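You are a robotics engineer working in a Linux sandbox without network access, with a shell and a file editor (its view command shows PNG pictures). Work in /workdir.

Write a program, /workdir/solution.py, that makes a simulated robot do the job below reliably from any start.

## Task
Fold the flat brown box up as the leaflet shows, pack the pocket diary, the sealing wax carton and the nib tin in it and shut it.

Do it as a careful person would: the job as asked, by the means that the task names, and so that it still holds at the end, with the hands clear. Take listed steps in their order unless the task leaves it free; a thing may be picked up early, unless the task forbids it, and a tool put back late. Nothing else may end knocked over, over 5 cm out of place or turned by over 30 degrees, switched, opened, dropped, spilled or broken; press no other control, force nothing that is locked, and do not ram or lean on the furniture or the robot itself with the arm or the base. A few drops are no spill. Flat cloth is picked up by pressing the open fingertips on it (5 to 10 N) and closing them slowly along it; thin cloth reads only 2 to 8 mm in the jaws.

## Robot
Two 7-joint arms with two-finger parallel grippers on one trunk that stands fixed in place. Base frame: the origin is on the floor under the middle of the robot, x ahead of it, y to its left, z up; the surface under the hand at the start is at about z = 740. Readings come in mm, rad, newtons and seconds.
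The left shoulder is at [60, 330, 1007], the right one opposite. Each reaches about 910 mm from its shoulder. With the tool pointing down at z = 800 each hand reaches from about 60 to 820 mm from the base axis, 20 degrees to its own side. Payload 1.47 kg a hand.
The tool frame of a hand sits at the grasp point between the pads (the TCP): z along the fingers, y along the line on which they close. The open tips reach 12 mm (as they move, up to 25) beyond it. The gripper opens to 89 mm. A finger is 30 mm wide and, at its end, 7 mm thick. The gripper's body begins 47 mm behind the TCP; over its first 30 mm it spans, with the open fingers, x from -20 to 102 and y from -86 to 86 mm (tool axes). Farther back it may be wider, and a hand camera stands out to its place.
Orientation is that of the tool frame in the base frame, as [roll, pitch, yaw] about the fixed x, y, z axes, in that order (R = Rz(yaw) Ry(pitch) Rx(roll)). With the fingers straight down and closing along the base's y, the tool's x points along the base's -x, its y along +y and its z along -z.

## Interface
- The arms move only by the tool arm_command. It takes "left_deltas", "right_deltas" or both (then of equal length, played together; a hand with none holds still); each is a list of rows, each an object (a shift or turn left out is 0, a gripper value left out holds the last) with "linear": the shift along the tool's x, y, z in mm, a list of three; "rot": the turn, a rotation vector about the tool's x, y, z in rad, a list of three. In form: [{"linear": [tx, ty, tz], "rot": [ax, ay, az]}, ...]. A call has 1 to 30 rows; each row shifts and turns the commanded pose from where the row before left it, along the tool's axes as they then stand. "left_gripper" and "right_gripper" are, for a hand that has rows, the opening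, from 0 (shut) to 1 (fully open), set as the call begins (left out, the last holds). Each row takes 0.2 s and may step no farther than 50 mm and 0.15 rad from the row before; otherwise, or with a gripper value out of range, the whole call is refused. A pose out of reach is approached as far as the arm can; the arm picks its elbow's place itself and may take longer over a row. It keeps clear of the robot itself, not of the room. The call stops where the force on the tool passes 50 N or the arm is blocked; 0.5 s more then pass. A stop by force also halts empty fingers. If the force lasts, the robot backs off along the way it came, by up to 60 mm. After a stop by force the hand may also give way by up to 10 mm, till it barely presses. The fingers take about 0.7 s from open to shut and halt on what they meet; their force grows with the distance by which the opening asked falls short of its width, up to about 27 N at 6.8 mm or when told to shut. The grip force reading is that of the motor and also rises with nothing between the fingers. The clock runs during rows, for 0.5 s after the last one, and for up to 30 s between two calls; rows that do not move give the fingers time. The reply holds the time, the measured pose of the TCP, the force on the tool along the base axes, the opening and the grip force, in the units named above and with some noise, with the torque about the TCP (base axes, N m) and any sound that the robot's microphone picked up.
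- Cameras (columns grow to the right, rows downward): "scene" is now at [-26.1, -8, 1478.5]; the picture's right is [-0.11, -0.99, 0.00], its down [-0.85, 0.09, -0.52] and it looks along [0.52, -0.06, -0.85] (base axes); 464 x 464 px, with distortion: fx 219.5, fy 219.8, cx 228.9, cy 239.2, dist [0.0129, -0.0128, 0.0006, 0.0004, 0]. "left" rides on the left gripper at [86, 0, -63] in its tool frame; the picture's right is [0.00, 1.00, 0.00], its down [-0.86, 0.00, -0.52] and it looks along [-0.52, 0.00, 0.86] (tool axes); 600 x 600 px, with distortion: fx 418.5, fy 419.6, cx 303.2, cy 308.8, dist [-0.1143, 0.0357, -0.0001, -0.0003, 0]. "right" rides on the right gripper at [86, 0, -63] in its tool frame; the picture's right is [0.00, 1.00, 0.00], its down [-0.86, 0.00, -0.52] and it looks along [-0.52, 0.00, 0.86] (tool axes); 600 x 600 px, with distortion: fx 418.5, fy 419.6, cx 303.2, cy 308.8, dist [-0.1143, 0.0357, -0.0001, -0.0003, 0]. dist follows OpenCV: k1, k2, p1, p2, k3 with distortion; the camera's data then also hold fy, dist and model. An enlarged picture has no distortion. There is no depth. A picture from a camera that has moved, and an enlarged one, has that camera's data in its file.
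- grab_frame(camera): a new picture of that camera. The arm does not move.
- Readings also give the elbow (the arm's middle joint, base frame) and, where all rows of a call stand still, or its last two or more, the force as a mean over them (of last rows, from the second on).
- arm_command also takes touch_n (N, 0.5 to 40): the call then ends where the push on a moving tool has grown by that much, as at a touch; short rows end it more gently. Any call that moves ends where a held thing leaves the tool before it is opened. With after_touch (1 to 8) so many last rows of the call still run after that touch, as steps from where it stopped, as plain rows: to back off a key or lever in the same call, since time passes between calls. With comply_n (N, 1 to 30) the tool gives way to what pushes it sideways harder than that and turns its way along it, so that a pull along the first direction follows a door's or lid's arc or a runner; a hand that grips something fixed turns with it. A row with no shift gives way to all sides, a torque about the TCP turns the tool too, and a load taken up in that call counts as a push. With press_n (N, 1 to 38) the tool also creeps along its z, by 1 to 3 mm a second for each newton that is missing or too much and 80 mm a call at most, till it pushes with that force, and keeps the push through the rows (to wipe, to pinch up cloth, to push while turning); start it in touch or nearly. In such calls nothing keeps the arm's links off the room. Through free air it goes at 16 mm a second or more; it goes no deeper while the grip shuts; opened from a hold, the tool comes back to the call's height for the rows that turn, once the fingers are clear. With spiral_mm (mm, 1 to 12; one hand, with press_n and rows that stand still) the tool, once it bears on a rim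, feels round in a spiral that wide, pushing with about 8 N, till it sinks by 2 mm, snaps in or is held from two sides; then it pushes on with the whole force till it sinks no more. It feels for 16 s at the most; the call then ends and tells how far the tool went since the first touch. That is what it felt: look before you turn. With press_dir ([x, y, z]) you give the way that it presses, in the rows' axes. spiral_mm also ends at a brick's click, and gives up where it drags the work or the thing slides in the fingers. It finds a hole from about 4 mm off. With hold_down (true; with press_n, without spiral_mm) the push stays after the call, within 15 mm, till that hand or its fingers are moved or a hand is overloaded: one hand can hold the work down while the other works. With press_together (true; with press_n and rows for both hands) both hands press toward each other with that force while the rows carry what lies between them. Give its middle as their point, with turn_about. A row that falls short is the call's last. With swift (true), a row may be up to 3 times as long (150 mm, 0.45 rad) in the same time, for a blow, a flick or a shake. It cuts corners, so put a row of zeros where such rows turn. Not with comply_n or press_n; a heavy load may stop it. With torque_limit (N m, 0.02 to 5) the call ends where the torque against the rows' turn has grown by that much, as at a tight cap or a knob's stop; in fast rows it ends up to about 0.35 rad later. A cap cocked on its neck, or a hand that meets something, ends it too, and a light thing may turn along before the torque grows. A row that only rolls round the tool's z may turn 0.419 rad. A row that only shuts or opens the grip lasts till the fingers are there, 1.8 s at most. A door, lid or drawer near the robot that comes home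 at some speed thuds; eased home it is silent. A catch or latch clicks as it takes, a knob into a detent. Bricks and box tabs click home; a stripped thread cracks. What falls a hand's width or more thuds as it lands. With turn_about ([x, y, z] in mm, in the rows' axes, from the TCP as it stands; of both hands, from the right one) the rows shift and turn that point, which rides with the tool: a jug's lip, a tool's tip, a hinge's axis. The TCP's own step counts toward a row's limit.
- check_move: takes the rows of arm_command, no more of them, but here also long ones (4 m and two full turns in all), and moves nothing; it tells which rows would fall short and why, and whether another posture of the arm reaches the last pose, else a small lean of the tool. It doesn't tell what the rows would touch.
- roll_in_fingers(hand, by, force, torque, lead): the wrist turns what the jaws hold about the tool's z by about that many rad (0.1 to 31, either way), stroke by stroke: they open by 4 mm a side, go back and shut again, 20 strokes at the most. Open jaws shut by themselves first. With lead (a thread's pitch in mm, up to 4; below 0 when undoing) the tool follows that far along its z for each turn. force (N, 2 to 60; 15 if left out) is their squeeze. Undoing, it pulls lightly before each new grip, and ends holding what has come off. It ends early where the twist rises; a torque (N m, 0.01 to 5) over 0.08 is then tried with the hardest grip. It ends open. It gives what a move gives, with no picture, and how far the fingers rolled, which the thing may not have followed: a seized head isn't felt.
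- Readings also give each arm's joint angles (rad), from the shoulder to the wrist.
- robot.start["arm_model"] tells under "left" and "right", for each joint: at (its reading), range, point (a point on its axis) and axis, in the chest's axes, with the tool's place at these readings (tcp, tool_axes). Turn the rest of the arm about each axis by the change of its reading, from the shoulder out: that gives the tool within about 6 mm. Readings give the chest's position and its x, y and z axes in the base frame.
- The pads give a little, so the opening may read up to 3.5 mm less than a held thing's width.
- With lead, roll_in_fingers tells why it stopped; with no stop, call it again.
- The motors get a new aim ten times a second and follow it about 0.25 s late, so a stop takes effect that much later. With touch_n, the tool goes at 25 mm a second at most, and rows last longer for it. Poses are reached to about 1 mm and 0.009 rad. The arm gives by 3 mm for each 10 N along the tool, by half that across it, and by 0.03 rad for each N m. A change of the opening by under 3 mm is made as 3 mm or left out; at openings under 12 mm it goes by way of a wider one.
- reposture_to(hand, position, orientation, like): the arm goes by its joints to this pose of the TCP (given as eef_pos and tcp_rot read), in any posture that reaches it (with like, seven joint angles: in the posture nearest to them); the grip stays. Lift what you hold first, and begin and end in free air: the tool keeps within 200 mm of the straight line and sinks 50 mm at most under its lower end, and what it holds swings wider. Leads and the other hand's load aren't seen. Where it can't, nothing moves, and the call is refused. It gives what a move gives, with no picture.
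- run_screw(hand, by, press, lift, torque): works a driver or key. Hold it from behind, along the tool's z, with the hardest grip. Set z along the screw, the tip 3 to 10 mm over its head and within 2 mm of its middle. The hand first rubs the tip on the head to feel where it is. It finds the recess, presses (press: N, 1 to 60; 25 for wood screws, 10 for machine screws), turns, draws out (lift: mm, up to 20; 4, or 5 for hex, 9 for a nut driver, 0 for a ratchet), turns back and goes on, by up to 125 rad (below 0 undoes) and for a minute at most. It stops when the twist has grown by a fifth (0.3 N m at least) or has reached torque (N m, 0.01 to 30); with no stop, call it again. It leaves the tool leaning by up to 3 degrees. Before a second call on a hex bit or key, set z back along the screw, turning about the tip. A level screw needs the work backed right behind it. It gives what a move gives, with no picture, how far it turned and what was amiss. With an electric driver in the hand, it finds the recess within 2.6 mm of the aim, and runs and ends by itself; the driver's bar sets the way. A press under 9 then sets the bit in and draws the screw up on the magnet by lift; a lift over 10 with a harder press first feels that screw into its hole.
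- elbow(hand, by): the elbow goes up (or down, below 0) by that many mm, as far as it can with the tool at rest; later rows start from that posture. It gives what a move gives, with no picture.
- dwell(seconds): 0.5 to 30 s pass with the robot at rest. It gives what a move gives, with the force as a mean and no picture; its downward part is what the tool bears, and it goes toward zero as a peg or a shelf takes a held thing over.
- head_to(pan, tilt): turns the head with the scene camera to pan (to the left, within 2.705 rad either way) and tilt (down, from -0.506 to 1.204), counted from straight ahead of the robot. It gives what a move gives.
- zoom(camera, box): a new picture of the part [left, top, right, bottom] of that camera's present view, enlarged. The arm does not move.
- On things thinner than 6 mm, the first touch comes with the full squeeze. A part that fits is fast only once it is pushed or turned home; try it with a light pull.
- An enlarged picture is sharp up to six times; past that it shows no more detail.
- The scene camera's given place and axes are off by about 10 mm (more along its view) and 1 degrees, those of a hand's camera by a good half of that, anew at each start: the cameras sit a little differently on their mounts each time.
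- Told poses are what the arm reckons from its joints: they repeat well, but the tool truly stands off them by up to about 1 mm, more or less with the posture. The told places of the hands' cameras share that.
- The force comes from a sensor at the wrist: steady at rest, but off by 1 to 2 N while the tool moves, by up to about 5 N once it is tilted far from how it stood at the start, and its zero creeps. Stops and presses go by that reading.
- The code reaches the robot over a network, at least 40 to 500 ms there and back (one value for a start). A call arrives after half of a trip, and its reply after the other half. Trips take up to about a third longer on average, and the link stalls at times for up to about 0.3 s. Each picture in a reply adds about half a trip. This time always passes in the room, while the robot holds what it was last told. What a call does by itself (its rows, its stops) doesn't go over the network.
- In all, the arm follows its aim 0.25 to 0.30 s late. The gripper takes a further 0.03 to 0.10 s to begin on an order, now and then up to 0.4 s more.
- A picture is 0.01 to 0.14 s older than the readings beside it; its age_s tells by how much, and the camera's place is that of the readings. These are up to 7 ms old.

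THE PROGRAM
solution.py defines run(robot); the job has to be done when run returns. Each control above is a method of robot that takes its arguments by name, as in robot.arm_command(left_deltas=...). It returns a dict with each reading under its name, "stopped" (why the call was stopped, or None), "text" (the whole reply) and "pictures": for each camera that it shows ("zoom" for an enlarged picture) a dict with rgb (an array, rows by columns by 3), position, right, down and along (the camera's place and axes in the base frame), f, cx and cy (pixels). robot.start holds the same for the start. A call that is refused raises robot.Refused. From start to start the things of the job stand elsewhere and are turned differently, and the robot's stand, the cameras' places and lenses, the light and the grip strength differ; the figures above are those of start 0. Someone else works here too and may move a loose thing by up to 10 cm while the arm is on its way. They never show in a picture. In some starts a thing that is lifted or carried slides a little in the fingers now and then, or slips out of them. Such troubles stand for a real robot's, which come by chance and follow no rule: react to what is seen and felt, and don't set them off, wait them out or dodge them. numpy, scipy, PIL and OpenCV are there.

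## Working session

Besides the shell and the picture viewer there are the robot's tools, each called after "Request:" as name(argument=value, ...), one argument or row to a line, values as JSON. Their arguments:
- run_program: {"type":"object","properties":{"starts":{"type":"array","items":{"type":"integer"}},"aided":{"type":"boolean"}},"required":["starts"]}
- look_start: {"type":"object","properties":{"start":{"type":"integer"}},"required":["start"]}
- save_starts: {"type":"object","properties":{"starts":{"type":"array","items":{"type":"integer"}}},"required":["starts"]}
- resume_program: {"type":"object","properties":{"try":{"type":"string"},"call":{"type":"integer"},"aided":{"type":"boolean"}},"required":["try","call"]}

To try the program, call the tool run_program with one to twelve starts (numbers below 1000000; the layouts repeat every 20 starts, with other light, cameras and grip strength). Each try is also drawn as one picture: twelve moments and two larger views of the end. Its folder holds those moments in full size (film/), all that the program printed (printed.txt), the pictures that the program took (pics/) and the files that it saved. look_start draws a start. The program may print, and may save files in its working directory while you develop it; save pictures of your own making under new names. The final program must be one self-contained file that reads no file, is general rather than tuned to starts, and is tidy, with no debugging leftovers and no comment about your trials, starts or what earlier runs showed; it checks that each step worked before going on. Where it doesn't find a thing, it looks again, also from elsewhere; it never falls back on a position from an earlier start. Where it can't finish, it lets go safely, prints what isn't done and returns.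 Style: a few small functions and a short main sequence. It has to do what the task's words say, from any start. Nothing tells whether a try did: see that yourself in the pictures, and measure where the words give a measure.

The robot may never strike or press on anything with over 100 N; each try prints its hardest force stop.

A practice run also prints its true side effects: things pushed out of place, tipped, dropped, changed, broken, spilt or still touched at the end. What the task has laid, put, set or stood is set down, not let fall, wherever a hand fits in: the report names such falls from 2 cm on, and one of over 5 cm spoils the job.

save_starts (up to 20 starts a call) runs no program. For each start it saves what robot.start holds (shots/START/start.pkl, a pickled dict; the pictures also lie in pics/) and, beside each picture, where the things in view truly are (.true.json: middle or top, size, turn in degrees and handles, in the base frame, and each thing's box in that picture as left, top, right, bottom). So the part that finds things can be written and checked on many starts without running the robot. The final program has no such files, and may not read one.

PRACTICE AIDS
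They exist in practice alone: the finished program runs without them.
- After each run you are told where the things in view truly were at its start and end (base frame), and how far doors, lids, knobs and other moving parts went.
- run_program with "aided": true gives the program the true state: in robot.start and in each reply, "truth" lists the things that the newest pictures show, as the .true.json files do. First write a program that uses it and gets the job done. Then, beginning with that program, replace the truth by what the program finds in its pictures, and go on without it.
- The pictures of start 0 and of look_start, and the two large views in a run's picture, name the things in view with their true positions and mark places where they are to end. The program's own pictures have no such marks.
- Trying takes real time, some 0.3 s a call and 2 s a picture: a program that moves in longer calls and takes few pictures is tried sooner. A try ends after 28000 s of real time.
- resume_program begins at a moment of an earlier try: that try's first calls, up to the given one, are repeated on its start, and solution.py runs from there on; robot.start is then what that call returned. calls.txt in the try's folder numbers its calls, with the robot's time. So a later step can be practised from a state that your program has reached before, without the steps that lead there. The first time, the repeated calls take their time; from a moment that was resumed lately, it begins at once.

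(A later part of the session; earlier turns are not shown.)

```bash
cd /workdir && ls runs | tail -1; cut -c1-230 runs/023*/printed.txt | head -16
```

```text
023_start0
repose right None [ 0.5 -0.  -1.   0.3  0.1 -0.2] [-1.44, 0.822, 1.52, 2.292, -0.545, 0.81, -1.072] 49.120416826587096
hold L[  1.2 107.4   3.2]F[-5.6  6.  19.9]w0.0g22s22 R[ 96.8 -35.4  70.3]F[-0.5 -0.  -0.6]w45.2g0s49 box[ 0.1 -1.   2. ] y175 t0 Ebf=80 Ebn=82 Eff=78 Efn=82 Sf=76 Sn=75
grip L[  2.3 106.7   3.4]F[-3.5  4.1 18.6]w0.0g22s22 R[ 95.3 -34.5  22.2]F[-3.3 -0.5  1. ]w2.8g24s49 box[ 3.2 -1.7  1. ] y176 t0 Ebf=80 Ebn=82 Eff=78 Efn=82 Sf=89 Sn=75
top L[  2.6 105.2   3.1]F[-4.3  3.9 20.8]w0.0g22s22 R[ 92.3  21.2 112.8]F[ 2.1 -3.  -1.8]w2.8g24s27 box[ 1.5 28.2 73. ] y175 t48 Ebf=80 Ebn=82 Eff=87 Efn=82 F=48 Sf=90 Sn=75
down L[  2.7 105.3   3.1]F[-4.1  4.2 20.7]w0.0g22s22 R[ 93.1 -25.8  58.9]F[-0.  -4.3  1. ]w3.2g23s34 box[ 1.9  1.2 29. ] y175 t16 Ebf=80 Ebn=82 Eff=81 Efn=82 F=16 Sf=90 Sn=75
off L[ -0.1 108.2  65. ]F[ 0.2  0.  -0.1]w0.0g21s20 R[ 93.  -24.9  57.9]F[ 0.3 -0.4 -0.2]w2.8g24s34 box[ 1.8  2.2 28. ] y175 t16 Ebf=80 Ebn=82 Eff=80 Efn=82 F=18 Sf=90 Sn=75
down L[  0.2 107.9  65.1]F[-0.2  0.1 -0.3]w0.0g22s20 R[ 93.  -35.5  23.5]F[-0.2  0.2 -0.1]w3.2g24s47 box[ 1.2 -1.9  2. ] y175 t0 Ebf=80 Ebn=82 Eff=80 Efn=82 F=18 Sf=89 Sn=75
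end L[  0.1 107.8  65.1]F[-0.4  0.1 -0.4]w0.0g22s20 R[ 94.9 -51.   80.9]F[-0.5  0.1 -0.9]w44.8g0s47 box[ 1.2 -1.9  1. ] y175 t0 Ebf=80 Ebn=82 Eff=78 Efn=82 F=19 Sf=77 Sn=75
repose right None [-0.3 -0.9  0.1 -0.  -0.   0.1] [-1.709, 1.578, 1.749, 2.555, -1.166, 1.325, 0.918] 90.72580406797772
hold L[  0.5 215.6  80.5]F[ 0.1  0.1 -0.8]w0.0g22s11 R[  0.6 -55.    3.6]F[-5.5 -3.3 23.8]w0.0g20s93 box[0. 0. 1.] y175 t0 Ebf=80 Ebn=82 Eff=78 Efn=82 F=19 Sf=77 Sn=75
a30 L[  0.3 195.2  24.4]F[-1.7  4.4  0.8]w0.0g22s15 R[  1.  -54.9   3.6]F[-4.8 -2.8 23.5]w0.0g21s93 box[0. 0. 1.] y175 t0 Ebf=80 Ebn=82 Eff=78 Efn=82 F=21 Sf=77 Sn=75
a45 L[  1.5 180.3  46.4]F[-0.2  5.2  2.3]w0.0g22s15 R[  1.1 -55.    3.6]F[-4.5 -2.9 23.4]w0.0g20s93 box[0. 0. 1.] y175 t0 Ebf=80 Ebn=82 Eff=78 Efn=82 F=36 I=4 Sf=77 Sn=75 T=4
a60 L[  1.  159.3  60.7]F[0.2 3.4 1.4]w0.0g22s16 R[  1.1 -54.9   3.6]F[-4.2 -2.7 23.3]w0.0g20s93 box[1.  0.1 1. ] y175 t0 Ebf=80 Ebn=82 Eff=78 Efn=82 F=52 I=6 Sf=77 Sn=75 T=7
a75 L[  0.7 135.3  69.4]F[-1.2  2.1  0.2]w0.0g22s17 R[  1.2 -54.9   3.6]F[-4.1 -2.7 23.5]w0.0g20s93 box[1.  0.1 1. ] y175 t0 Ebf=80 Ebn=82 Eff=82 Efn=82 F=68 I=6 Sf=75 Sn=75 T=7
a90 L[  0.4 111.   72.6]F[ 0.3  1.8 -0.8]w0.0g22s18 R[  1.2 -54.9   3.6]F[-4.1 -2.4 23.7]w0.0g20s93 box[1.  0.1 1. ] y175 t0 Ebf=80 Ebn=82 Eff=88 Efn=88 F=85 I=6 Sf=75 Sn=74 T=7
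95,70 L[-0.1 96.1 71. ]F[-1.7  2.9  0.8]w0.0g22s19 R[  1.3 -54.9   3.6]F[-3.7 -2.5 23.4]w0.0g20s93 box[1.  0.1 1. ] y175 t0 Ebf=80 Ebn=82 Eff=106 Efn=106 F=94 I=7 Sf=74 Sn=74 T=9
```

```bash
cd /workdir && cat base.py && cat steps.py && cat body.py && cat mk
```

```text
import numpy as np, cv2, pickle, json
from scipy.spatial.transform import Rotation as Rot
from PIL import Image
np.set_printoptions(precision=1,suppress=True)
def unit(v):
    v=np.asarray(v,float); return v/np.linalg.norm(v)
def rz(a): return Rot.from_euler('z',a,degrees=True).as_matrix()
def sind(a): return np.sin(np.radians(a))
def cosd(a): return np.cos(np.radians(a))
DOWN=np.diag([1.,-1,-1])
def attitude(yaw,lx,ly):
    return Rot.from_rotvec([-ly,lx,0],degrees=True).as_matrix()@rz(yaw)@DOWN
SH={'left side':'Sf','right side':'Sn','front wall':'F','wall top':'T','inner wall':'I','back wall':'B','lid':'L','lid flap':'Fl','left lid wing':'Wf','right lid wing':'Wn','left front ear':'Eff','right front ear':'Efn','left back ear':'Ebf','right back ear':'Ebn'}
def tip(w,side=0,dy=0,dz=0):
    return np.array([0,side*(w/2+dy),np.sqrt(55**2-(w/2-8.9)**2)-54.3+dz])
class Bot:
    TIP=24.4
    def __init__(s,robot):
        s.r=robot; s.last=robot.start; s.o=None; s.sp=None; s.show=['left','right']
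        s.cmd={h:s.meas(h) for h in('left','right')}
    def meas(s,h):
        R=Rot.from_euler('xyz',s.last[h+'_tcp_rot']).as_matrix()
        p=np.array(s.last[h+'_eef_pos'],float)+R[:,2]*s.TIP
        up=-R[:,2]; ang=np.degrees(np.arccos(np.clip(up[2],-1,1))); l=up[:2]/max(np.hypot(*up[:2]),1e-9)*ang
        x=(attitude(0,*l)@DOWN).T@R[:,0]; yaw=np.degrees(np.arctan2(x[1],x[0]))
        q=np.degrees(s.last[h+'_joint angles']); d=p[:2]-[60,330 if h=='left' else -330]; az=np.degrees(np.arctan2(d[1],d[0]))
        guess=(360+az+q[6]+q[4]*0.5) if h=='left' else (az-q[6]-q[4]*0.5)
        if hasattr(s,'cmd'): guess=s.cmd[h][3]
        yaw+=360*round((guess-yaw)/360)
        return np.r_[p,yaw,l]
    def truebox(s,r=None):
        T={t['name']:t for t in (r or s.last)['truth']}
        b=T['flat brown box']; yaw=(b['yaw'])%360-180
        ys=[]
        for n,sg in(('front wall',1),('back wall',-1)):
            t=T.get('flat brown box '+n)
            if t: ys.append(np.degrees(np.arctan2(sg*t['axis'][1],sg*t['axis'][0])))
        if ys: yaw=(np.mean(ys)+yaw)/2
        s.setbox(b['centre'][0],b['centre'][1],yaw)
    def setbox(s,x,y,yaw):
        s.o=np.array([x,y,740.]); s.yaw=yaw; s.R=rz(yaw)
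    def W(s,p,yaw,lean=(0,0),off=(0,0,0)):
        a=np.r_[yaw+s.yaw, s.R[:2,:2]@np.asarray(lean,float)]
        return np.r_[s.o+s.R@np.asarray(p,float)-attitude(*a)@np.asarray(off,float), a]
    def pt(s,h,off):
        m=s.meas(h); return s.R.T@(m[:3]+attitude(*m[3:])@np.asarray(off,float)-s.o)
    def loc(s,h): return s.R.T@(s.meas(h)[:3]-s.o)
    def force(s,h): return s.R.T@np.array(s.last[h+'_wrist_force'])
    def state(s,tag=''):
        out=[]
        for t in s.last.get('truth',[]):
            n=t['name']
            if n=='flat brown box': out.insert(0,f"box{s.R.T@(np.array(t['centre'])-s.o)} y{t['yaw']:.0f} t{t['tilt']}")
            elif 'now' in t and abs(t['now'])>2.5: out.append(f"{SH[n[15:]]}={t['now']:.0f}")
        snd=[l for l in s.last['text'].split('\n') if not l.split(':')[0] in s.last and l.strip() and not l.startswith('stopped')]
        print(f"{tag}",*[f"{h[0].upper()}{s.loc(h)}F{s.force(h)}w{s.last[h+'_width']}g{s.last[h+'_gripper_force']:.0f}s{s.sw(h):.0f}" for h in s.show],' '.join(out[:1]+sorted(out[1:])),*snd)
    def poses(s,h,path,step=40,turn=7.5):
        a=s.cmd[h]; out=[]
        for b in path:
            d=b-a
            n=int(max(1,np.ceil(np.linalg.norm(d[:3])/step),np.ceil((abs(d[3])+np.hypot(*d[4:]))/turn)))
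            out+=[a+d*(i+1)/n for i in range(n)]; a=b
        return out
    def rows(s,a,poses):
        out=[]
        for b in poses:
            A,B=attitude(*a[3:]),attitude(*b[3:])
            out.append({'linear':(A.T@(b[:3]-a[:3]-(B[:,2]-A[:,2])*s.TIP)).tolist(),'rot':Rot.from_matrix(A.T@B).as_rotvec().tolist()}); a=b
        return out
    def go(s,h,path,grip=None,step=40,**kw):
        return s.both({h:s.poses(h,path,step)},{h:grip},**kw)
    def go2(s,L,R,step=40,gl=None,gr=None,**kw):
        return s.both({'left':s.poses('left',L,step),'right':s.poses('right',R,step)},{'left':gl,'right':gr},**kw)
    def both(s,P,grip,**kw):
        n=max(map(len,P.values())); P={h:p+[p[-1]]*(n-len(p)) for h,p in P.items()}
        for i in range(0,n,30):
            a={}
            for h in P:
                a[h+'_deltas']=s.rows(s.cmd[h],P[h][i:i+30])
                if grip.get(h) is not None: a[h+'_gripper']=grip[h]
            s.last=s.r.arm_command(**a,**{k:v for k,v in kw.items() if k!='nocheck'})
            for h in P:
                s.cmd[h]=P[h][i:i+30][-1]
                m=s.meas(h); err=np.linalg.norm(m[:3]-s.cmd[h][:3]); ea=np.abs(m[3:]-s.cmd[h][3:]).max()
                if s.last['stopped'] or 'press_n' in kw or 'comply_n' in kw: s.cmd[h]=m
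                elif kw.get('nocheck'): pass
                elif (err>5 or ea>3) and np.linalg.norm(s.last[h+'_wrist_force'])<3:
                    print('SHORT',h,m-s.cmd[h],s.last[h+'_joint angles'],s.r.check_move(**{h+'_deltas':s.rows(m,[s.cmd[h]])})['text'][:300]); s.cmd[h]=m
            if s.last['stopped'] and 'held thing' in s.last['stopped']:
                row=int(s.last['stopped'].split()[3].strip(':')) if 'in row' in s.last['stopped'] else 30
                print('(left the tool)',row)
                return s.both({h:s.poses(h,P[h][min(i+row-1,n-1):]) for h in P},grip,**kw)
            if s.last['stopped']:
                if 'touch_n' not in kw or 'changed by as much' not in s.last['stopped']: print('STOP',s.last['stopped'])
                break
        return s.last
    def look(s,tag='',at=(0,-30,30),w=230):
        if s.sp is None: s.sp=s.r.start['pictures'].get('scene') or s.r.grab_frame(camera='scene')['pictures']['scene']
        pic=s.sp
        d=s.o+s.R@np.array(at)-pic['position']; z=d@pic['along']
        u,v=pic['cx']+pic['f']*(d@pic['right'])/z,pic['cy']+pic['f']*(d@pic['down'])/z
        w=w*pic['f']/z
        r=s.r.zoom(camera='scene',box=[int(u-w),int(v-w),int(u+w),int(v+w)])
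        s.last=dict(s.last,truth=r.get('truth',[])); s.state(tag)
        return r
    def hold(s,h,p,yaw,lean,n=20,z0=12):
        s.go(h,[s.W((p[0],p[1],z0),yaw,lean)])
        s.go(h,[s.W((p[0],p[1],-20),yaw,lean)],touch_n=3,step=2)
        for f in ([n] if n<=20 else [n*0.6,n]):
            s.go(h,[s.cmd[h]]*4,press_n=f,hold_down=True,press_dir=(attitude(*s.cmd[h][3:]).T@[0,0,-1]).tolist())
    def ang(s,n):
        for t in s.last['truth']:
            if SH.get(t['name'][15:])==n: return t['now']
    def dir(s,h,v): return (attitude(*s.cmd[h][3:]).T@s.R@unit(v)).tolist()
    def rel(s,h,d): return s.cmd[h]+np.r_[s.R@np.asarray(d,float),0,0,0]
    def sw(s,h):
        S=np.array([60,330 if h=='left' else -330,1007]); u=unit(s.meas(h)[:3]+attitude(*s.meas(h)[3:])@[0,0,-271]-S)
        up=unit([0,0,1]-u*u[2]); out=np.cross(u,up)*(1 if h=='right' else -1); e=np.array(s.last[h+'_elbow'])-S
        return np.degrees(np.arctan2(e@out,e@up))
    def repose(s,h,pose,like):
        R=attitude(*pose[3:])
        s.last=s.r.reposture_to(hand=h,position=(pose[:3]-R[:,2]*s.TIP).tolist(),orientation=Rot.from_matrix(R).as_euler('xyz').tolist(),like=like)
        s.cmd[h]=np.array(pose,float); print('repose',h,s.last['stopped'],s.meas(h)-pose,s.last[h+'_joint angles'],s.sw(h))
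    def post(s,h,pose):
        d=pose[:2]-[60,330 if h=='left' else -330]; az=np.arctan2(d[1],d[0]); y=np.radians(pose[3])
        like=[az-1.1,0.75,1.2,2.1,-0.85,1.0,az-y+0.6] if h=='right' else [-az-0.85,0.85,1.05,1.8,-0.75,1.05,y-2*np.pi-az+0.5]
        s.repose(h,pose,like)
YAW={'left':270,'right':90}
def lift_off(b,k,z=70,slow=False):
    if slow: b.go(k,[b.rel(k,(0,0,24))],step=3,nocheck=1)
    b.go(k,[b.rel(k,(0,0,z))],nocheck=1); b.cmd[k]=b.meas(k)
def precrease(b,s,zc,top=48):
    W=b.W; h,k=('right','left')[::s]; yaw=YAW[h]
    w=60; Y=-20; lean=(4*s,0)
    sd=int(np.sign(s*(rz(yaw)@DOWN)[0,1])); off=tip(w,sd)
    P=lambda x,z:W((s*x,Y,z),yaw,lean,off)
    b.both({k:b.poses(k,[W((-s*103,Y,70),YAW[k],(-5*s,0))]),h:b.poses(h,[P(146,70)])},{k:0,h:w/88.8})
    b.hold(k,(-s*103,Y),YAW[k],(-5*s,0),20,z0=15); b.look('hold')
    b.go(h,[P(146,8)])
    b.go(h,[P(146,-10)],touch_n=2,step=2); z0=b.pt(h,off)[2]-0.3
    x=130-zc*0.3
    b.go(h,[P(x,z0)],step=6); b.state('push')
    x-=np.clip(8-s*b.force(h)[0],-5,5)*0.8
    b.go(h,[P(x,z0)],step=6); b.state('push')
    r=x+91.5
    arc=lambda t:P(r*cosd(t)-zc*sind(t)-91.5,z0+r*sind(t)+zc*cosd(t)-zc)
    b.go(h,[arc(t) for t in np.arange(0,top+.1,3)[1:]]); b.state(f'top')
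    b.last=b.r.dwell(seconds=5)
    b.go(h,[arc(t) for t in np.arange(top,14,-3)[1:]]); b.state('down')
    b.go(h,[b.rel(h,(s*25,0,0))],step=8); b.state('free')
    b.go(h,[b.rel(h,(s*10,0,30))])
    lift_off(b,k,50,True); b.look('end')
def push(b,s):
    W=b.W; h,k=('right','left')[::s]; yaw=YAW[h]
    w=45; Y=-20; lean=(4*s,0)
    sd=int(np.sign(s*(rz(yaw)@DOWN)[0,1])); off=tip(w,sd)
    P=lambda x,z:W((s*x,Y,z),yaw,lean,off)
    b.both({k:b.poses(k,[W((-s*45,Y,70),YAW[k],(-22*s,0))]),h:b.poses(h,[P(146,70)])},{k:0,h:w/88.8})
    b.hold(k,(-s*45,Y),YAW[k],(-22*s,0),22,z0=15); b.look('hold')
    b.go(h,[P(146,2)])
    for pts in (((36,2),(28,9)),((20,16),(10,22)),((0,24),(-12,24)),((-26,19),)):
        b.go(h,[P(90+x,z) for x,z in pts],step=5); b.state(f'{pts[-1]}')
    b.last=b.r.dwell(seconds=3)
    b.go(h,[P(85,28),P(112,28),P(115,80)],step=12); lift_off(b,k); b.look('end')
def ears(b,e,end=113):
    W=b.W; h,k=('left','right')[::e]; Y={'left':360,'right':0}
    def P(s,a,z,R=37): return W((s*(95-R*sind(a)),e*(93.3+R*cosd(a)),z),Y[h])
    b.both({k:b.poses(k,[W((0,-e*55,80),Y[k])]),h:b.poses(h,[P(-1,-55,80,45)])},{k:50/88.8,h:0})
    b.hold(k,(0,-e*55),Y[k],(0,0),14,z0=15); b.look('hold')
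    for s in (-1,1):
        b.go(h,[P(s,-55,80,45),P(s,-55,9,45)])
        for a0,a1 in ((-40,10),(20,60),(70,end)):
            b.go(h,[P(s,a,9) for a in np.linspace(a0,a1,6)]); b.state(f'a{a1}')
        b.last=b.r.dwell(seconds=1.5)
        b.go(h,[P(s,a,9) for a in np.linspace(end,40,5)]+[P(s,35,80)]); b.look('back')
    lift_off(b,k); b.look('end')
def ready(b):
    b.repose('right',np.array([480,-330,950,90,0,0.]),[-1.2,0.7,1.6,2.2,-0.6,1.2,-1])
    b.repose('left',np.array([400,50,950,270,0,0.]),[-0.5,0.6,1.4,2.1,-0.6,1.2,-0.4])
def turn(p,c,a):
    d=np.asarray(p,float)-c; return c+np.array([d[0],d[1]*cosd(a)-d[2]*sind(a),d[1]*sind(a)+d[2]*cosd(a)])
def front_crease(b,top=48):
    W=b.W; h,k='right','left'
    b.post(h,W((97,-35,110),90,(0,-25)))
    b.go2([W((0,108,80),360,(0,20))],[W((97,-35,70),90,(0,-25))],gl=0,gr=45/88.8)
    b.hold(k,(0,108),360,(0,20),20,z0=15); b.look('hold')
    b.go(h,[W((97,-35,22),90,(0,-25))]); b.go(h,[b.cmd[h]]*2,grip=0); b.state('grip')
    c=np.array([0,96.5,1.5]); arc=lambda a:W(turn((93,-35,22),c,-a),90,(0,a-25))
    b.go(h,[arc(a) for a in np.arange(0,top+1,4)]); b.last=b.r.dwell(seconds=4); b.look('top')
    b.go(h,[arc(a) for a in np.arange(top,13,-4)]); b.state('down')
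    lift_off(b,k,50,True); b.state('off')
    b.go(h,[arc(a) for a in (12,8,4,0)]); b.state('down')
    b.go(h,[b.cmd[h]]*2,grip=45/88.8); b.go(h,[W((95,-50,80),90,(0,-25))]); b.look('end')
def front_roll(b):
    W=b.W; h,k='left','right'; P=lambda y,z:W((0,y,z),360)
    b.go(h,[P(215,80)],grip=0)
    b.post(k,W((0,-55,100),0,(0,-25))); b.go(k,[b.cmd[k]],grip=0)
    b.hold(k,(0,-55),0,(0,-25),24,z0=15); b.look('hold')
    b.go(h,[P(212,2)])
    for a in (30,45,60,75,90):
        b.go(h,[P(96.5+96*cosd(a)+13,max(2,96*sind(a)-24))],step=8); b.state(f'a{a}')
    for y,z in ((95,70),(82,66),(70,58),(62,48),(58,38),(58,28),(62,18),(68,10),(76,6),(80,6)):
        b.go(h,[P(y,z)],step=5); b.look(f'{y},{z}') if z in(48,18) else b.state(f'{y},{z}')
    b.go(h,[P(60,10),P(55,70)]); b.look('back')
def run(robot):
    b=Bot(robot); b.truebox(); W=b.W
    front_crease(b); b.truebox()
    front_roll(b)
#!/bin/sh
cat base.py steps.py body.py > solution.py
```

```bash
cd /workdir && tail -30 runs/023_start0/calls.txt && ls runs/023_start0 runs/023_start0/film && cat kin.py vt.py
```

```text
128 245.4 s arm_command
129 245.7 s zoom
130 247.3 s arm_command
131 250.8 s reposture_to
132 252.3 s arm_command
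133 253.8 s arm_command
134 256.1 s arm_command
135 257.7 s arm_command
136 259.4 s arm_command
137 259.8 s zoom
138 261.2 s arm_command
139 262.9 s arm_command
140 264.6 s arm_command
141 266.2 s arm_command
142 267.9 s arm_command
143 269.6 s arm_command
144 271.1 s arm_command
145 272.6 s arm_command
146 274.0 s arm_command
147 275.5 s arm_command
148 275.8 s zoom
149 277.4 s arm_command
150 278.7 s arm_command
151 280.2 s arm_command
152 280.6 s zoom
153 282.0 s arm_command
154 283.3 s arm_command
155 284.4 s arm_command
156 285.8 s arm_command
157 286.1 s zoom
runs/023_start0:
calls.txt
film
film.png
pics
printed.txt
solution.py

runs/023_start0/film:
00_0s.png
01_22s.png
02_47s.png
03_63s.png
04_79s.png
05_96s.png
06_121s.png
07_143s.png
08_171s.png
09_202s.png
10_247s.png
11_286s.png
import pickle,numpy as np
from scipy.spatial.transform import Rotation as Rot
from scipy.optimize import least_squares
from base import attitude
np.set_printoptions(precision=2,suppress=True,linewidth=200)
S=pickle.load(open('/workdir/shots/0/start.pkl','rb'))
M=S['arm_model']
def fk(h,q):
    m=M[h]; R=np.eye(3); t=np.array([0,0,1007.]); P=[]
    for a,p,d in zip(m['axis'],m['point'],np.array(q)-m['at']):
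        p=np.array(p); P.append(R@p+t); Q=Rot.from_rotvec(np.array(a)/np.linalg.norm(a)*d).as_matrix()
        t=t+R@(p-Q@p); R=R@Q
    return R@m['tcp']+t,R@np.array(m['tool_axes']).T,np.array(P)
def swivel(h,q):
    P=fk(h,q)[2]; s,e,w=P[0],P[3],P[4]; u=(w-s)/np.linalg.norm(w-s)
    up=np.array([0,0,1])-u*u[2]; up/=np.linalg.norm(up); out=np.cross(u,up)*(1 if h=='right' else -1)
    return np.degrees(np.arctan2((e-s)@out,(e-s)@up))
def ik(h,pose,sw,q0=None):
    R=attitude(*pose[3:]); p=np.array(pose[:3])-R[:,2]*24.4
    d=p[:2]-[60,330 if h=='left' else -330]; az=np.arctan2(d[1],d[0])
    if q0 is None: q0=[-az,0.3,0.1,1.5,0,1.2,np.radians(pose[3]-360)-az] if h=='left' else [az,0.3,0.1,1.5,0,1.2,az-np.radians(pose[3])]
    def f(q):
        a,B,_=fk(h,q); return np.r_[a-p,200*Rot.from_matrix(B@R.T).as_rotvec(),swivel(h,q)-sw]
    r=least_squares(f,q0); return r.x,np.abs(r.fun).max()
if __name__=='__main__':
    for h in M: print(h,swivel(h,M[h]['at']),fk(h,M[h]['at'])[1].round(2).tolist())
    print(swivel('right',[0.935,0.476,-0.757,2.178,0.525,0.763,-1.634]),fk('right',[0.935,0.476,-0.757,2.178,0.525,0.763,-1.634])[2][[3,4,6]])
    print(swivel('left',[1.676,0.592,-0.459,1.869,0.286,0.721,-0.621]),fk('left',[1.676,0.592,-0.459,1.869,0.286,0.721,-0.621])[2][[3,4,6]])
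    for sw in (0,20,40,60):
        for h,p in (('right',[450,-330,950,90,0,0]),('right',[510,-240,745,90,0,0]),('left',[400,100,950,270,0,0]),('left',[300,-190,745,270,0,0])):
            q,e=ik(h,p,sw); print(sw,h,p[:3],q,round(e,1),fk(h,q)[2][3].round())
import numpy as np, cv2, json
from PIL import Image
def load(path):
    d=json.load(open(path.replace('.png','.json'))); d={k:(np.array(v) if isinstance(v,list) else v) for k,v in d.items()}
    d['rgb']=np.array(Image.open(path).convert('RGB')); return d
def project(pic,P):
    d=np.asarray(P,float)-pic['position']
    z=d@pic['along']; x=d@pic['right']/z; y=d@pic['down']/z
    k1,k2,p1,p2,k3=pic.get('dist',np.zeros(5))
    r=x*x+y*y; g=1+r*(k1+r*(k2+r*k3))
    u=x*g+2*p1*x*y+p2*(r+2*x*x); v=y*g+p1*(r+2*y*y)+2*p2*x*y
    return np.stack([pic['cx']+pic['f']*u,pic['cy']+pic.get('fy',pic['f'])*v],-1)
def ortho(pic,o,yaw,xs,ys,z,k):
    X,Y=np.meshgrid(np.arange(xs[1],xs[0],-1/k),np.arange(ys[1],ys[0],-1/k),indexing='ij')
    c,s=np.cos(yaw),np.sin(yaw)
    P=np.stack([o[0]+c*X-s*Y,o[1]+s*X+c*Y,0*X+z],-1)
    uv=project(pic,P).astype(np.float32)
    return cv2.remap(pic['rgb'],uv[...,0],uv[...,1],cv2.INTER_CUBIC)
```

View /workdir/pics/leaf_r.png

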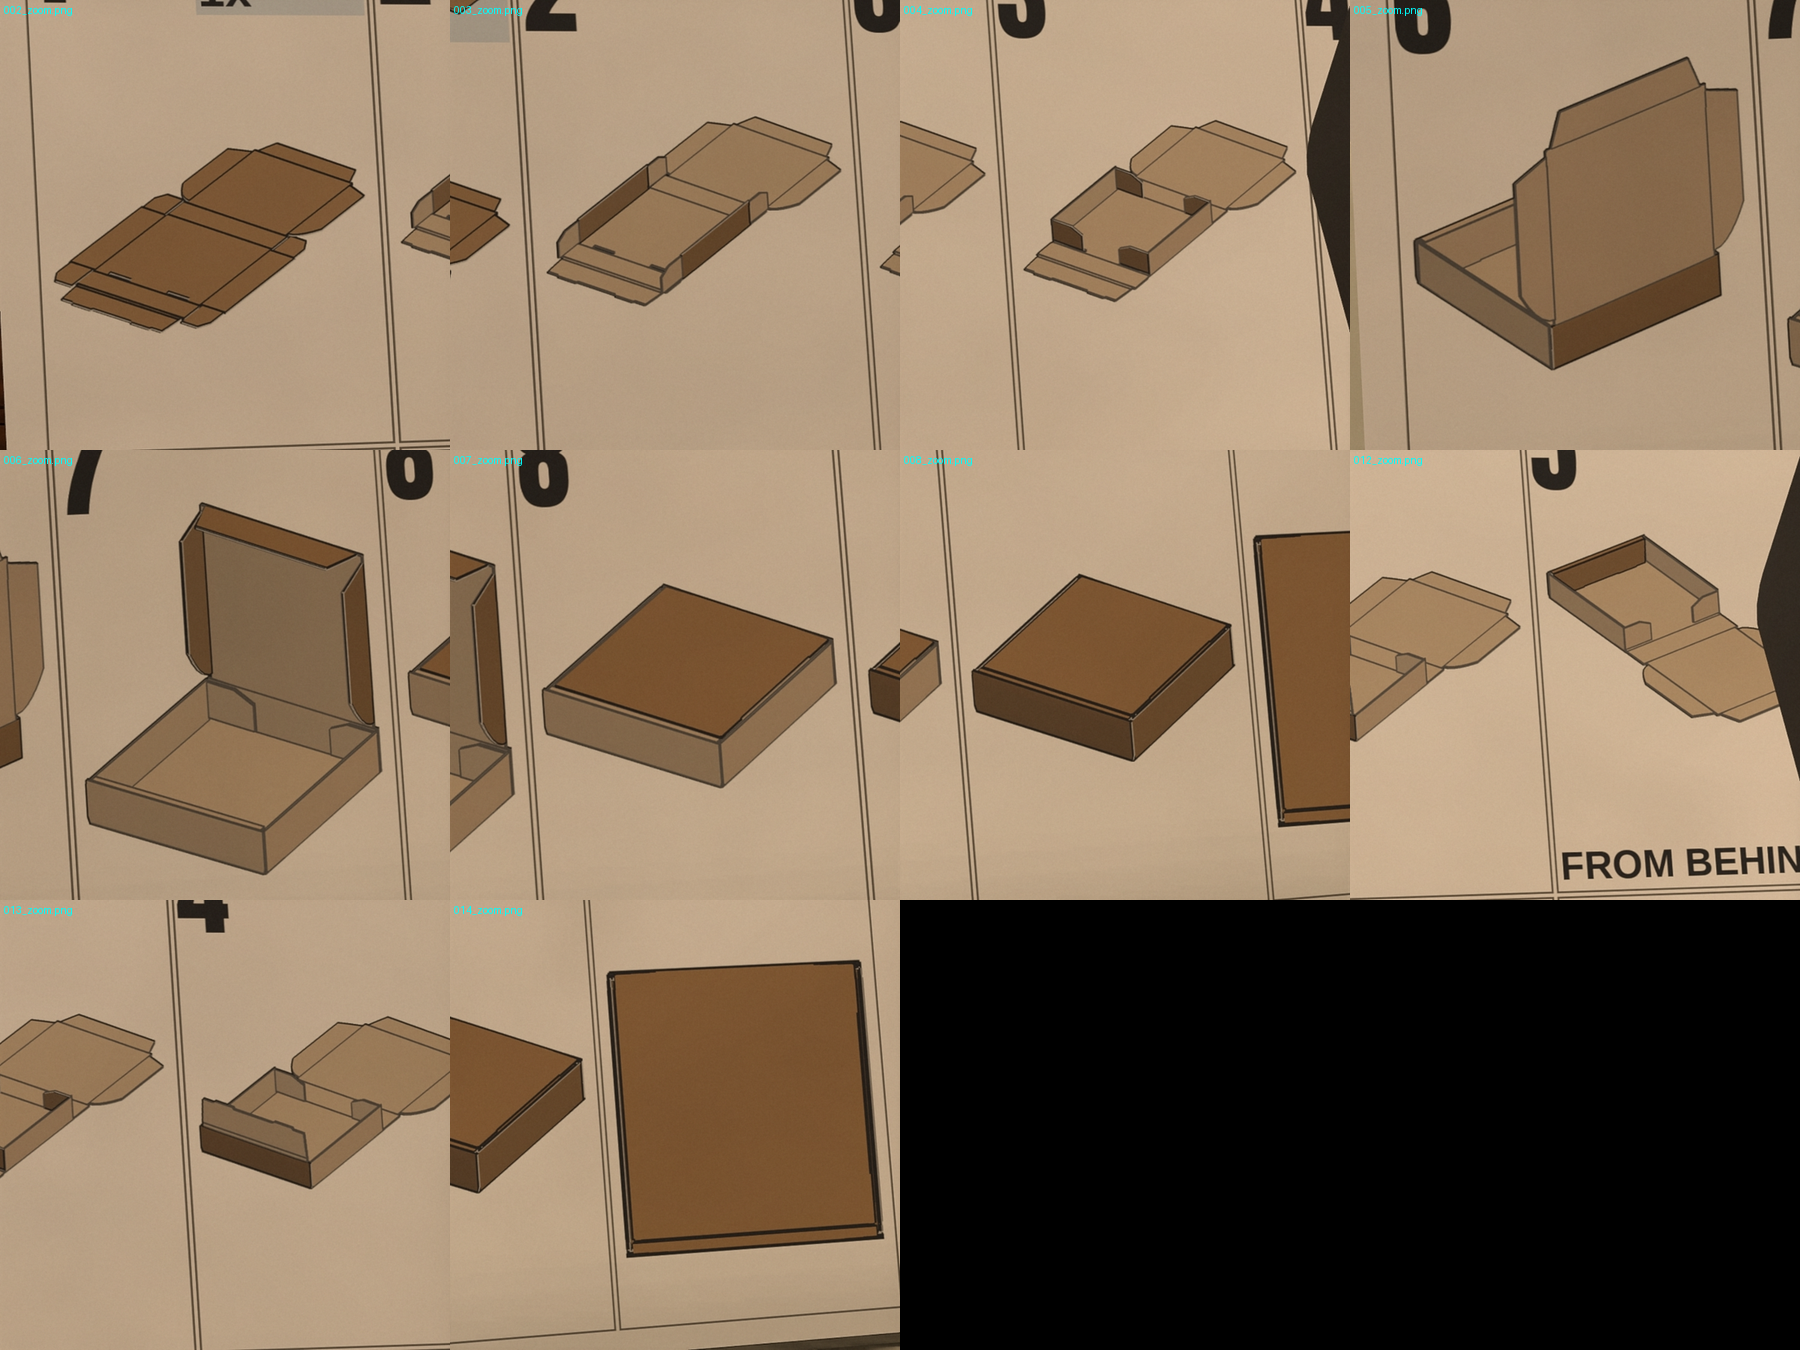

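```bash
cd /workdir && cat runs/023_start0/printed.txt | tail -45 && ls runs/023_start0/pics | tail -12
```

```text
repose right None [ 0.5 -0.  -1.   0.3  0.1 -0.2] [-1.44, 0.822, 1.52, 2.292, -0.545, 0.81, -1.072] 49.120416826587096
hold L[  1.2 107.4   3.2]F[-5.6  6.  19.9]w0.0g22s22 R[ 96.8 -35.4  70.3]F[-0.5 -0.  -0.6]w45.2g0s49 box[ 0.1 -1.   2. ] y175 t0 Ebf=80 Ebn=82 Eff=78 Efn=82 Sf=76 Sn=75
grip L[  2.3 106.7   3.4]F[-3.5  4.1 18.6]w0.0g22s22 R[ 95.3 -34.5  22.2]F[-3.3 -0.5  1. ]w2.8g24s49 box[ 3.2 -1.7  1. ] y176 t0 Ebf=80 Ebn=82 Eff=78 Efn=82 Sf=89 Sn=75
top L[  2.6 105.2   3.1]F[-4.3  3.9 20.8]w0.0g22s22 R[ 92.3  21.2 112.8]F[ 2.1 -3.  -1.8]w2.8g24s27 box[ 1.5 28.2 73. ] y175 t48 Ebf=80 Ebn=82 Eff=87 Efn=82 F=48 Sf=90 Sn=75
down L[  2.7 105.3   3.1]F[-4.1  4.2 20.7]w0.0g22s22 R[ 93.1 -25.8  58.9]F[-0.  -4.3  1. ]w3.2g23s34 box[ 1.9  1.2 29. ] y175 t16 Ebf=80 Ebn=82 Eff=81 Efn=82 F=16 Sf=90 Sn=75
off L[ -0.1 108.2  65. ]F[ 0.2  0.  -0.1]w0.0g21s20 R[ 93.  -24.9  57.9]F[ 0.3 -0.4 -0.2]w2.8g24s34 box[ 1.8  2.2 28. ] y175 t16 Ebf=80 Ebn=82 Eff=80 Efn=82 F=18 Sf=90 Sn=75
down L[  0.2 107.9  65.1]F[-0.2  0.1 -0.3]w0.0g22s20 R[ 93.  -35.5  23.5]F[-0.2  0.2 -0.1]w3.2g24s47 box[ 1.2 -1.9  2. ] y175 t0 Ebf=80 Ebn=82 Eff=80 Efn=82 F=18 Sf=89 Sn=75
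end L[  0.1 107.8  65.1]F[-0.4  0.1 -0.4]w0.0g22s20 R[ 94.9 -51.   80.9]F[-0.5  0.1 -0.9]w44.8g0s47 box[ 1.2 -1.9  1. ] y175 t0 Ebf=80 Ebn=82 Eff=78 Efn=82 F=19 Sf=77 Sn=75
repose right None [-0.3 -0.9  0.1 -0.  -0.   0.1] [-1.709, 1.578, 1.749, 2.555, -1.166, 1.325, 0.918] 90.72580406797772
hold L[  0.5 215.6  80.5]F[ 0.1  0.1 -0.8]w0.0g22s11 R[  0.6 -55.    3.6]F[-5.5 -3.3 23.8]w0.0g20s93 box[0. 0. 1.] y175 t0 Ebf=80 Ebn=82 Eff=78 Efn=82 F=19 Sf=77 Sn=75
a30 L[  0.3 195.2  24.4]F[-1.7  4.4  0.8]w0.0g22s15 R[  1.  -54.9   3.6]F[-4.8 -2.8 23.5]w0.0g21s93 box[0. 0. 1.] y175 t0 Ebf=80 Ebn=82 Eff=78 Efn=82 F=21 Sf=77 Sn=75
a45 L[  1.5 180.3  46.4]F[-0.2  5.2  2.3]w0.0g22s15 R[  1.1 -55.    3.6]F[-4.5 -2.9 23.4]w0.0g20s93 box[0. 0. 1.] y175 t0 Ebf=80 Ebn=82 Eff=78 Efn=82 F=36 I=4 Sf=77 Sn=75 T=4
a60 L[  1.  159.3  60.7]F[0.2 3.4 1.4]w0.0g22s16 R[  1.1 -54.9   3.6]F[-4.2 -2.7 23.3]w0.0g20s93 box[1.  0.1 1. ] y175 t0 Ebf=80 Ebn=82 Eff=78 Efn=82 F=52 I=6 Sf=77 Sn=75 T=7
a75 L[  0.7 135.3  69.4]F[-1.2  2.1  0.2]w0.0g22s17 R[  1.2 -54.9   3.6]F[-4.1 -2.7 23.5]w0.0g20s93 box[1.  0.1 1. ] y175 t0 Ebf=80 Ebn=82 Eff=82 Efn=82 F=68 I=6 Sf=75 Sn=75 T=7
a90 L[  0.4 111.   72.6]F[ 0.3  1.8 -0.8]w0.0g22s18 R[  1.2 -54.9   3.6]F[-4.1 -2.4 23.7]w0.0g20s93 box[1.  0.1 1. ] y175 t0 Ebf=80 Ebn=82 Eff=88 Efn=88 F=85 I=6 Sf=75 Sn=74 T=7
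95,70 L[-0.1 96.1 71. ]F[-1.7  2.9  0.8]w0.0g22s19 R[  1.3 -54.9   3.6]F[-3.7 -2.5 23.4]w0.0g20s93 box[1.  0.1 1. ] y175 t0 Ebf=80 Ebn=82 Eff=106 Efn=106 F=94 I=7 Sf=74 Sn=74 T=9
82,66 L[ 0.2 84.2 66.8]F[-2.2  4.   1.1]w0.0g23s20 R[  1.4 -54.9   3.6]F[-3.5 -2.3 23.4]w0.0g20s93 box[1.  0.1 1. ] y175 t0 Ebf=80 Ebn=82 Eff=129 Efn=135 F=100 I=12 Sf=71 Sn=73 T=15
70,58 L[ 0.4 72.5 60. ]F[-1.5  5.2  2.9]w0.0g22s20 R[  1.5 -54.8   3.6]F[-3.3 -2.5 23.2]w0.0g20s93 box[1.  0.1 1. ] y175 t0 Ebf=80 Ebn=82 Eff=144 Efn=150 F=104 I=12 Sf=69 Sn=70 T=27
62,48 L[ 0.9 63.4 51. ]F[-1.  4.  4.]w0.0g22s21 R[  1.6 -54.8   3.6]F[-3.3 -2.4 23.4]w0.0g20s93 box[1.  0.1 1. ] y175 t0 Ebf=80 Ebn=82 Eff=147 Efn=149 F=106 I=11 Sf=66 Sn=67 T=51
58,38 L[ 1.9 58.4 44.3]F[-1.5  3.4  6.9]w0.0g21s21 R[  1.6 -54.9   3.6]F[-3.  -2.5 23.1]w0.0g20s93 box[1.  0.1 1. ] y175 t0 Ebf=80 Ebn=82 Eff=157 Efn=157 F=109 I=10 Sf=64 Sn=64 T=63
58,28 L[ 1.8 56.3 35.5]F[-0.4  1.4  7.4]w0.0g22s23 R[  1.6 -54.9   3.6]F[-3.  -2.4 23.2]w0.0g21s93 box[1.  0.1 1. ] y175 t0 Ebf=80 Ebn=82 Eff=165 Efn=165 F=111 I=9 Sf=62 Sn=62 T=82
62,18 L[ 1.5 57.7 27.2]F[-0.  -2.   8.8]w0.0g22s23 R[  1.5 -55.1   3.5]F[-2.7 -2.1 23. ]w0.0g20s93 box[1.  0.1 1. ] y175 t0 Ebf=80 Ebn=82 Eff=171 Efn=171 F=111 I=7 Sf=60 Sn=60 T=105
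68,10 L[ 1.7 58.3 25.3]F[-0.7 -6.  15.4]w0.0g22s23 R[  1.5 -55.    3.5]F[-2.4 -1.9 22.9]w0.0g20s93 box[1.  0.1 1. ] y175 t0 Ebf=80 Ebn=82 Eff=171 Efn=171 F=111 I=3 Sf=60 Sn=60 T=114
76,6 L[ 1.8 62.9 26.2]F[-1.5 -8.6 22.7]w0.0g22s22 R[  1.5 -55.    3.5]F[-2.2 -1.8 22.7]w0.0g20s93 box[1.  0.1 1. ] y175 t0 Ebf=80 Ebn=82 Eff=170 Efn=170 F=105 Sf=60 Sn=60 T=125
80,6 L[ 0.9 78.8  9. ]F[-0.1 -0.6  2.3]w0.0g22s22 R[  1.6 -55.    3.5]F[-3.  -2.3 23.4]w0.0g20s93 box[1.  0.1 1. ] y175 t0 Ebf=80 Ebn=82 Eff=146 Efn=145 F=61 I=8 Sf=60 Sn=60 T=156
back L[ 0.6 56.4 71.4]F[-0.1  0.1 -0.4]w0.0g22s21 R[  1.6 -54.9   3.5]F[-2.6 -1.8 23.2]w0.0g20s93 box[1.  0.1 1. ] y175 t0 Ebf=80 Ebn=82 Eff=146 Efn=146 F=61 I=8 Sf=60 Sn=60 T=156
154_zoom.json
154_zoom.png
161_zoom.json
161_zoom.png
170_zoom.json
170_zoom.png
183_zoom.json
183_zoom.png
187_zoom.json
187_zoom.png
192_zoom.json
192_zoom.png
```

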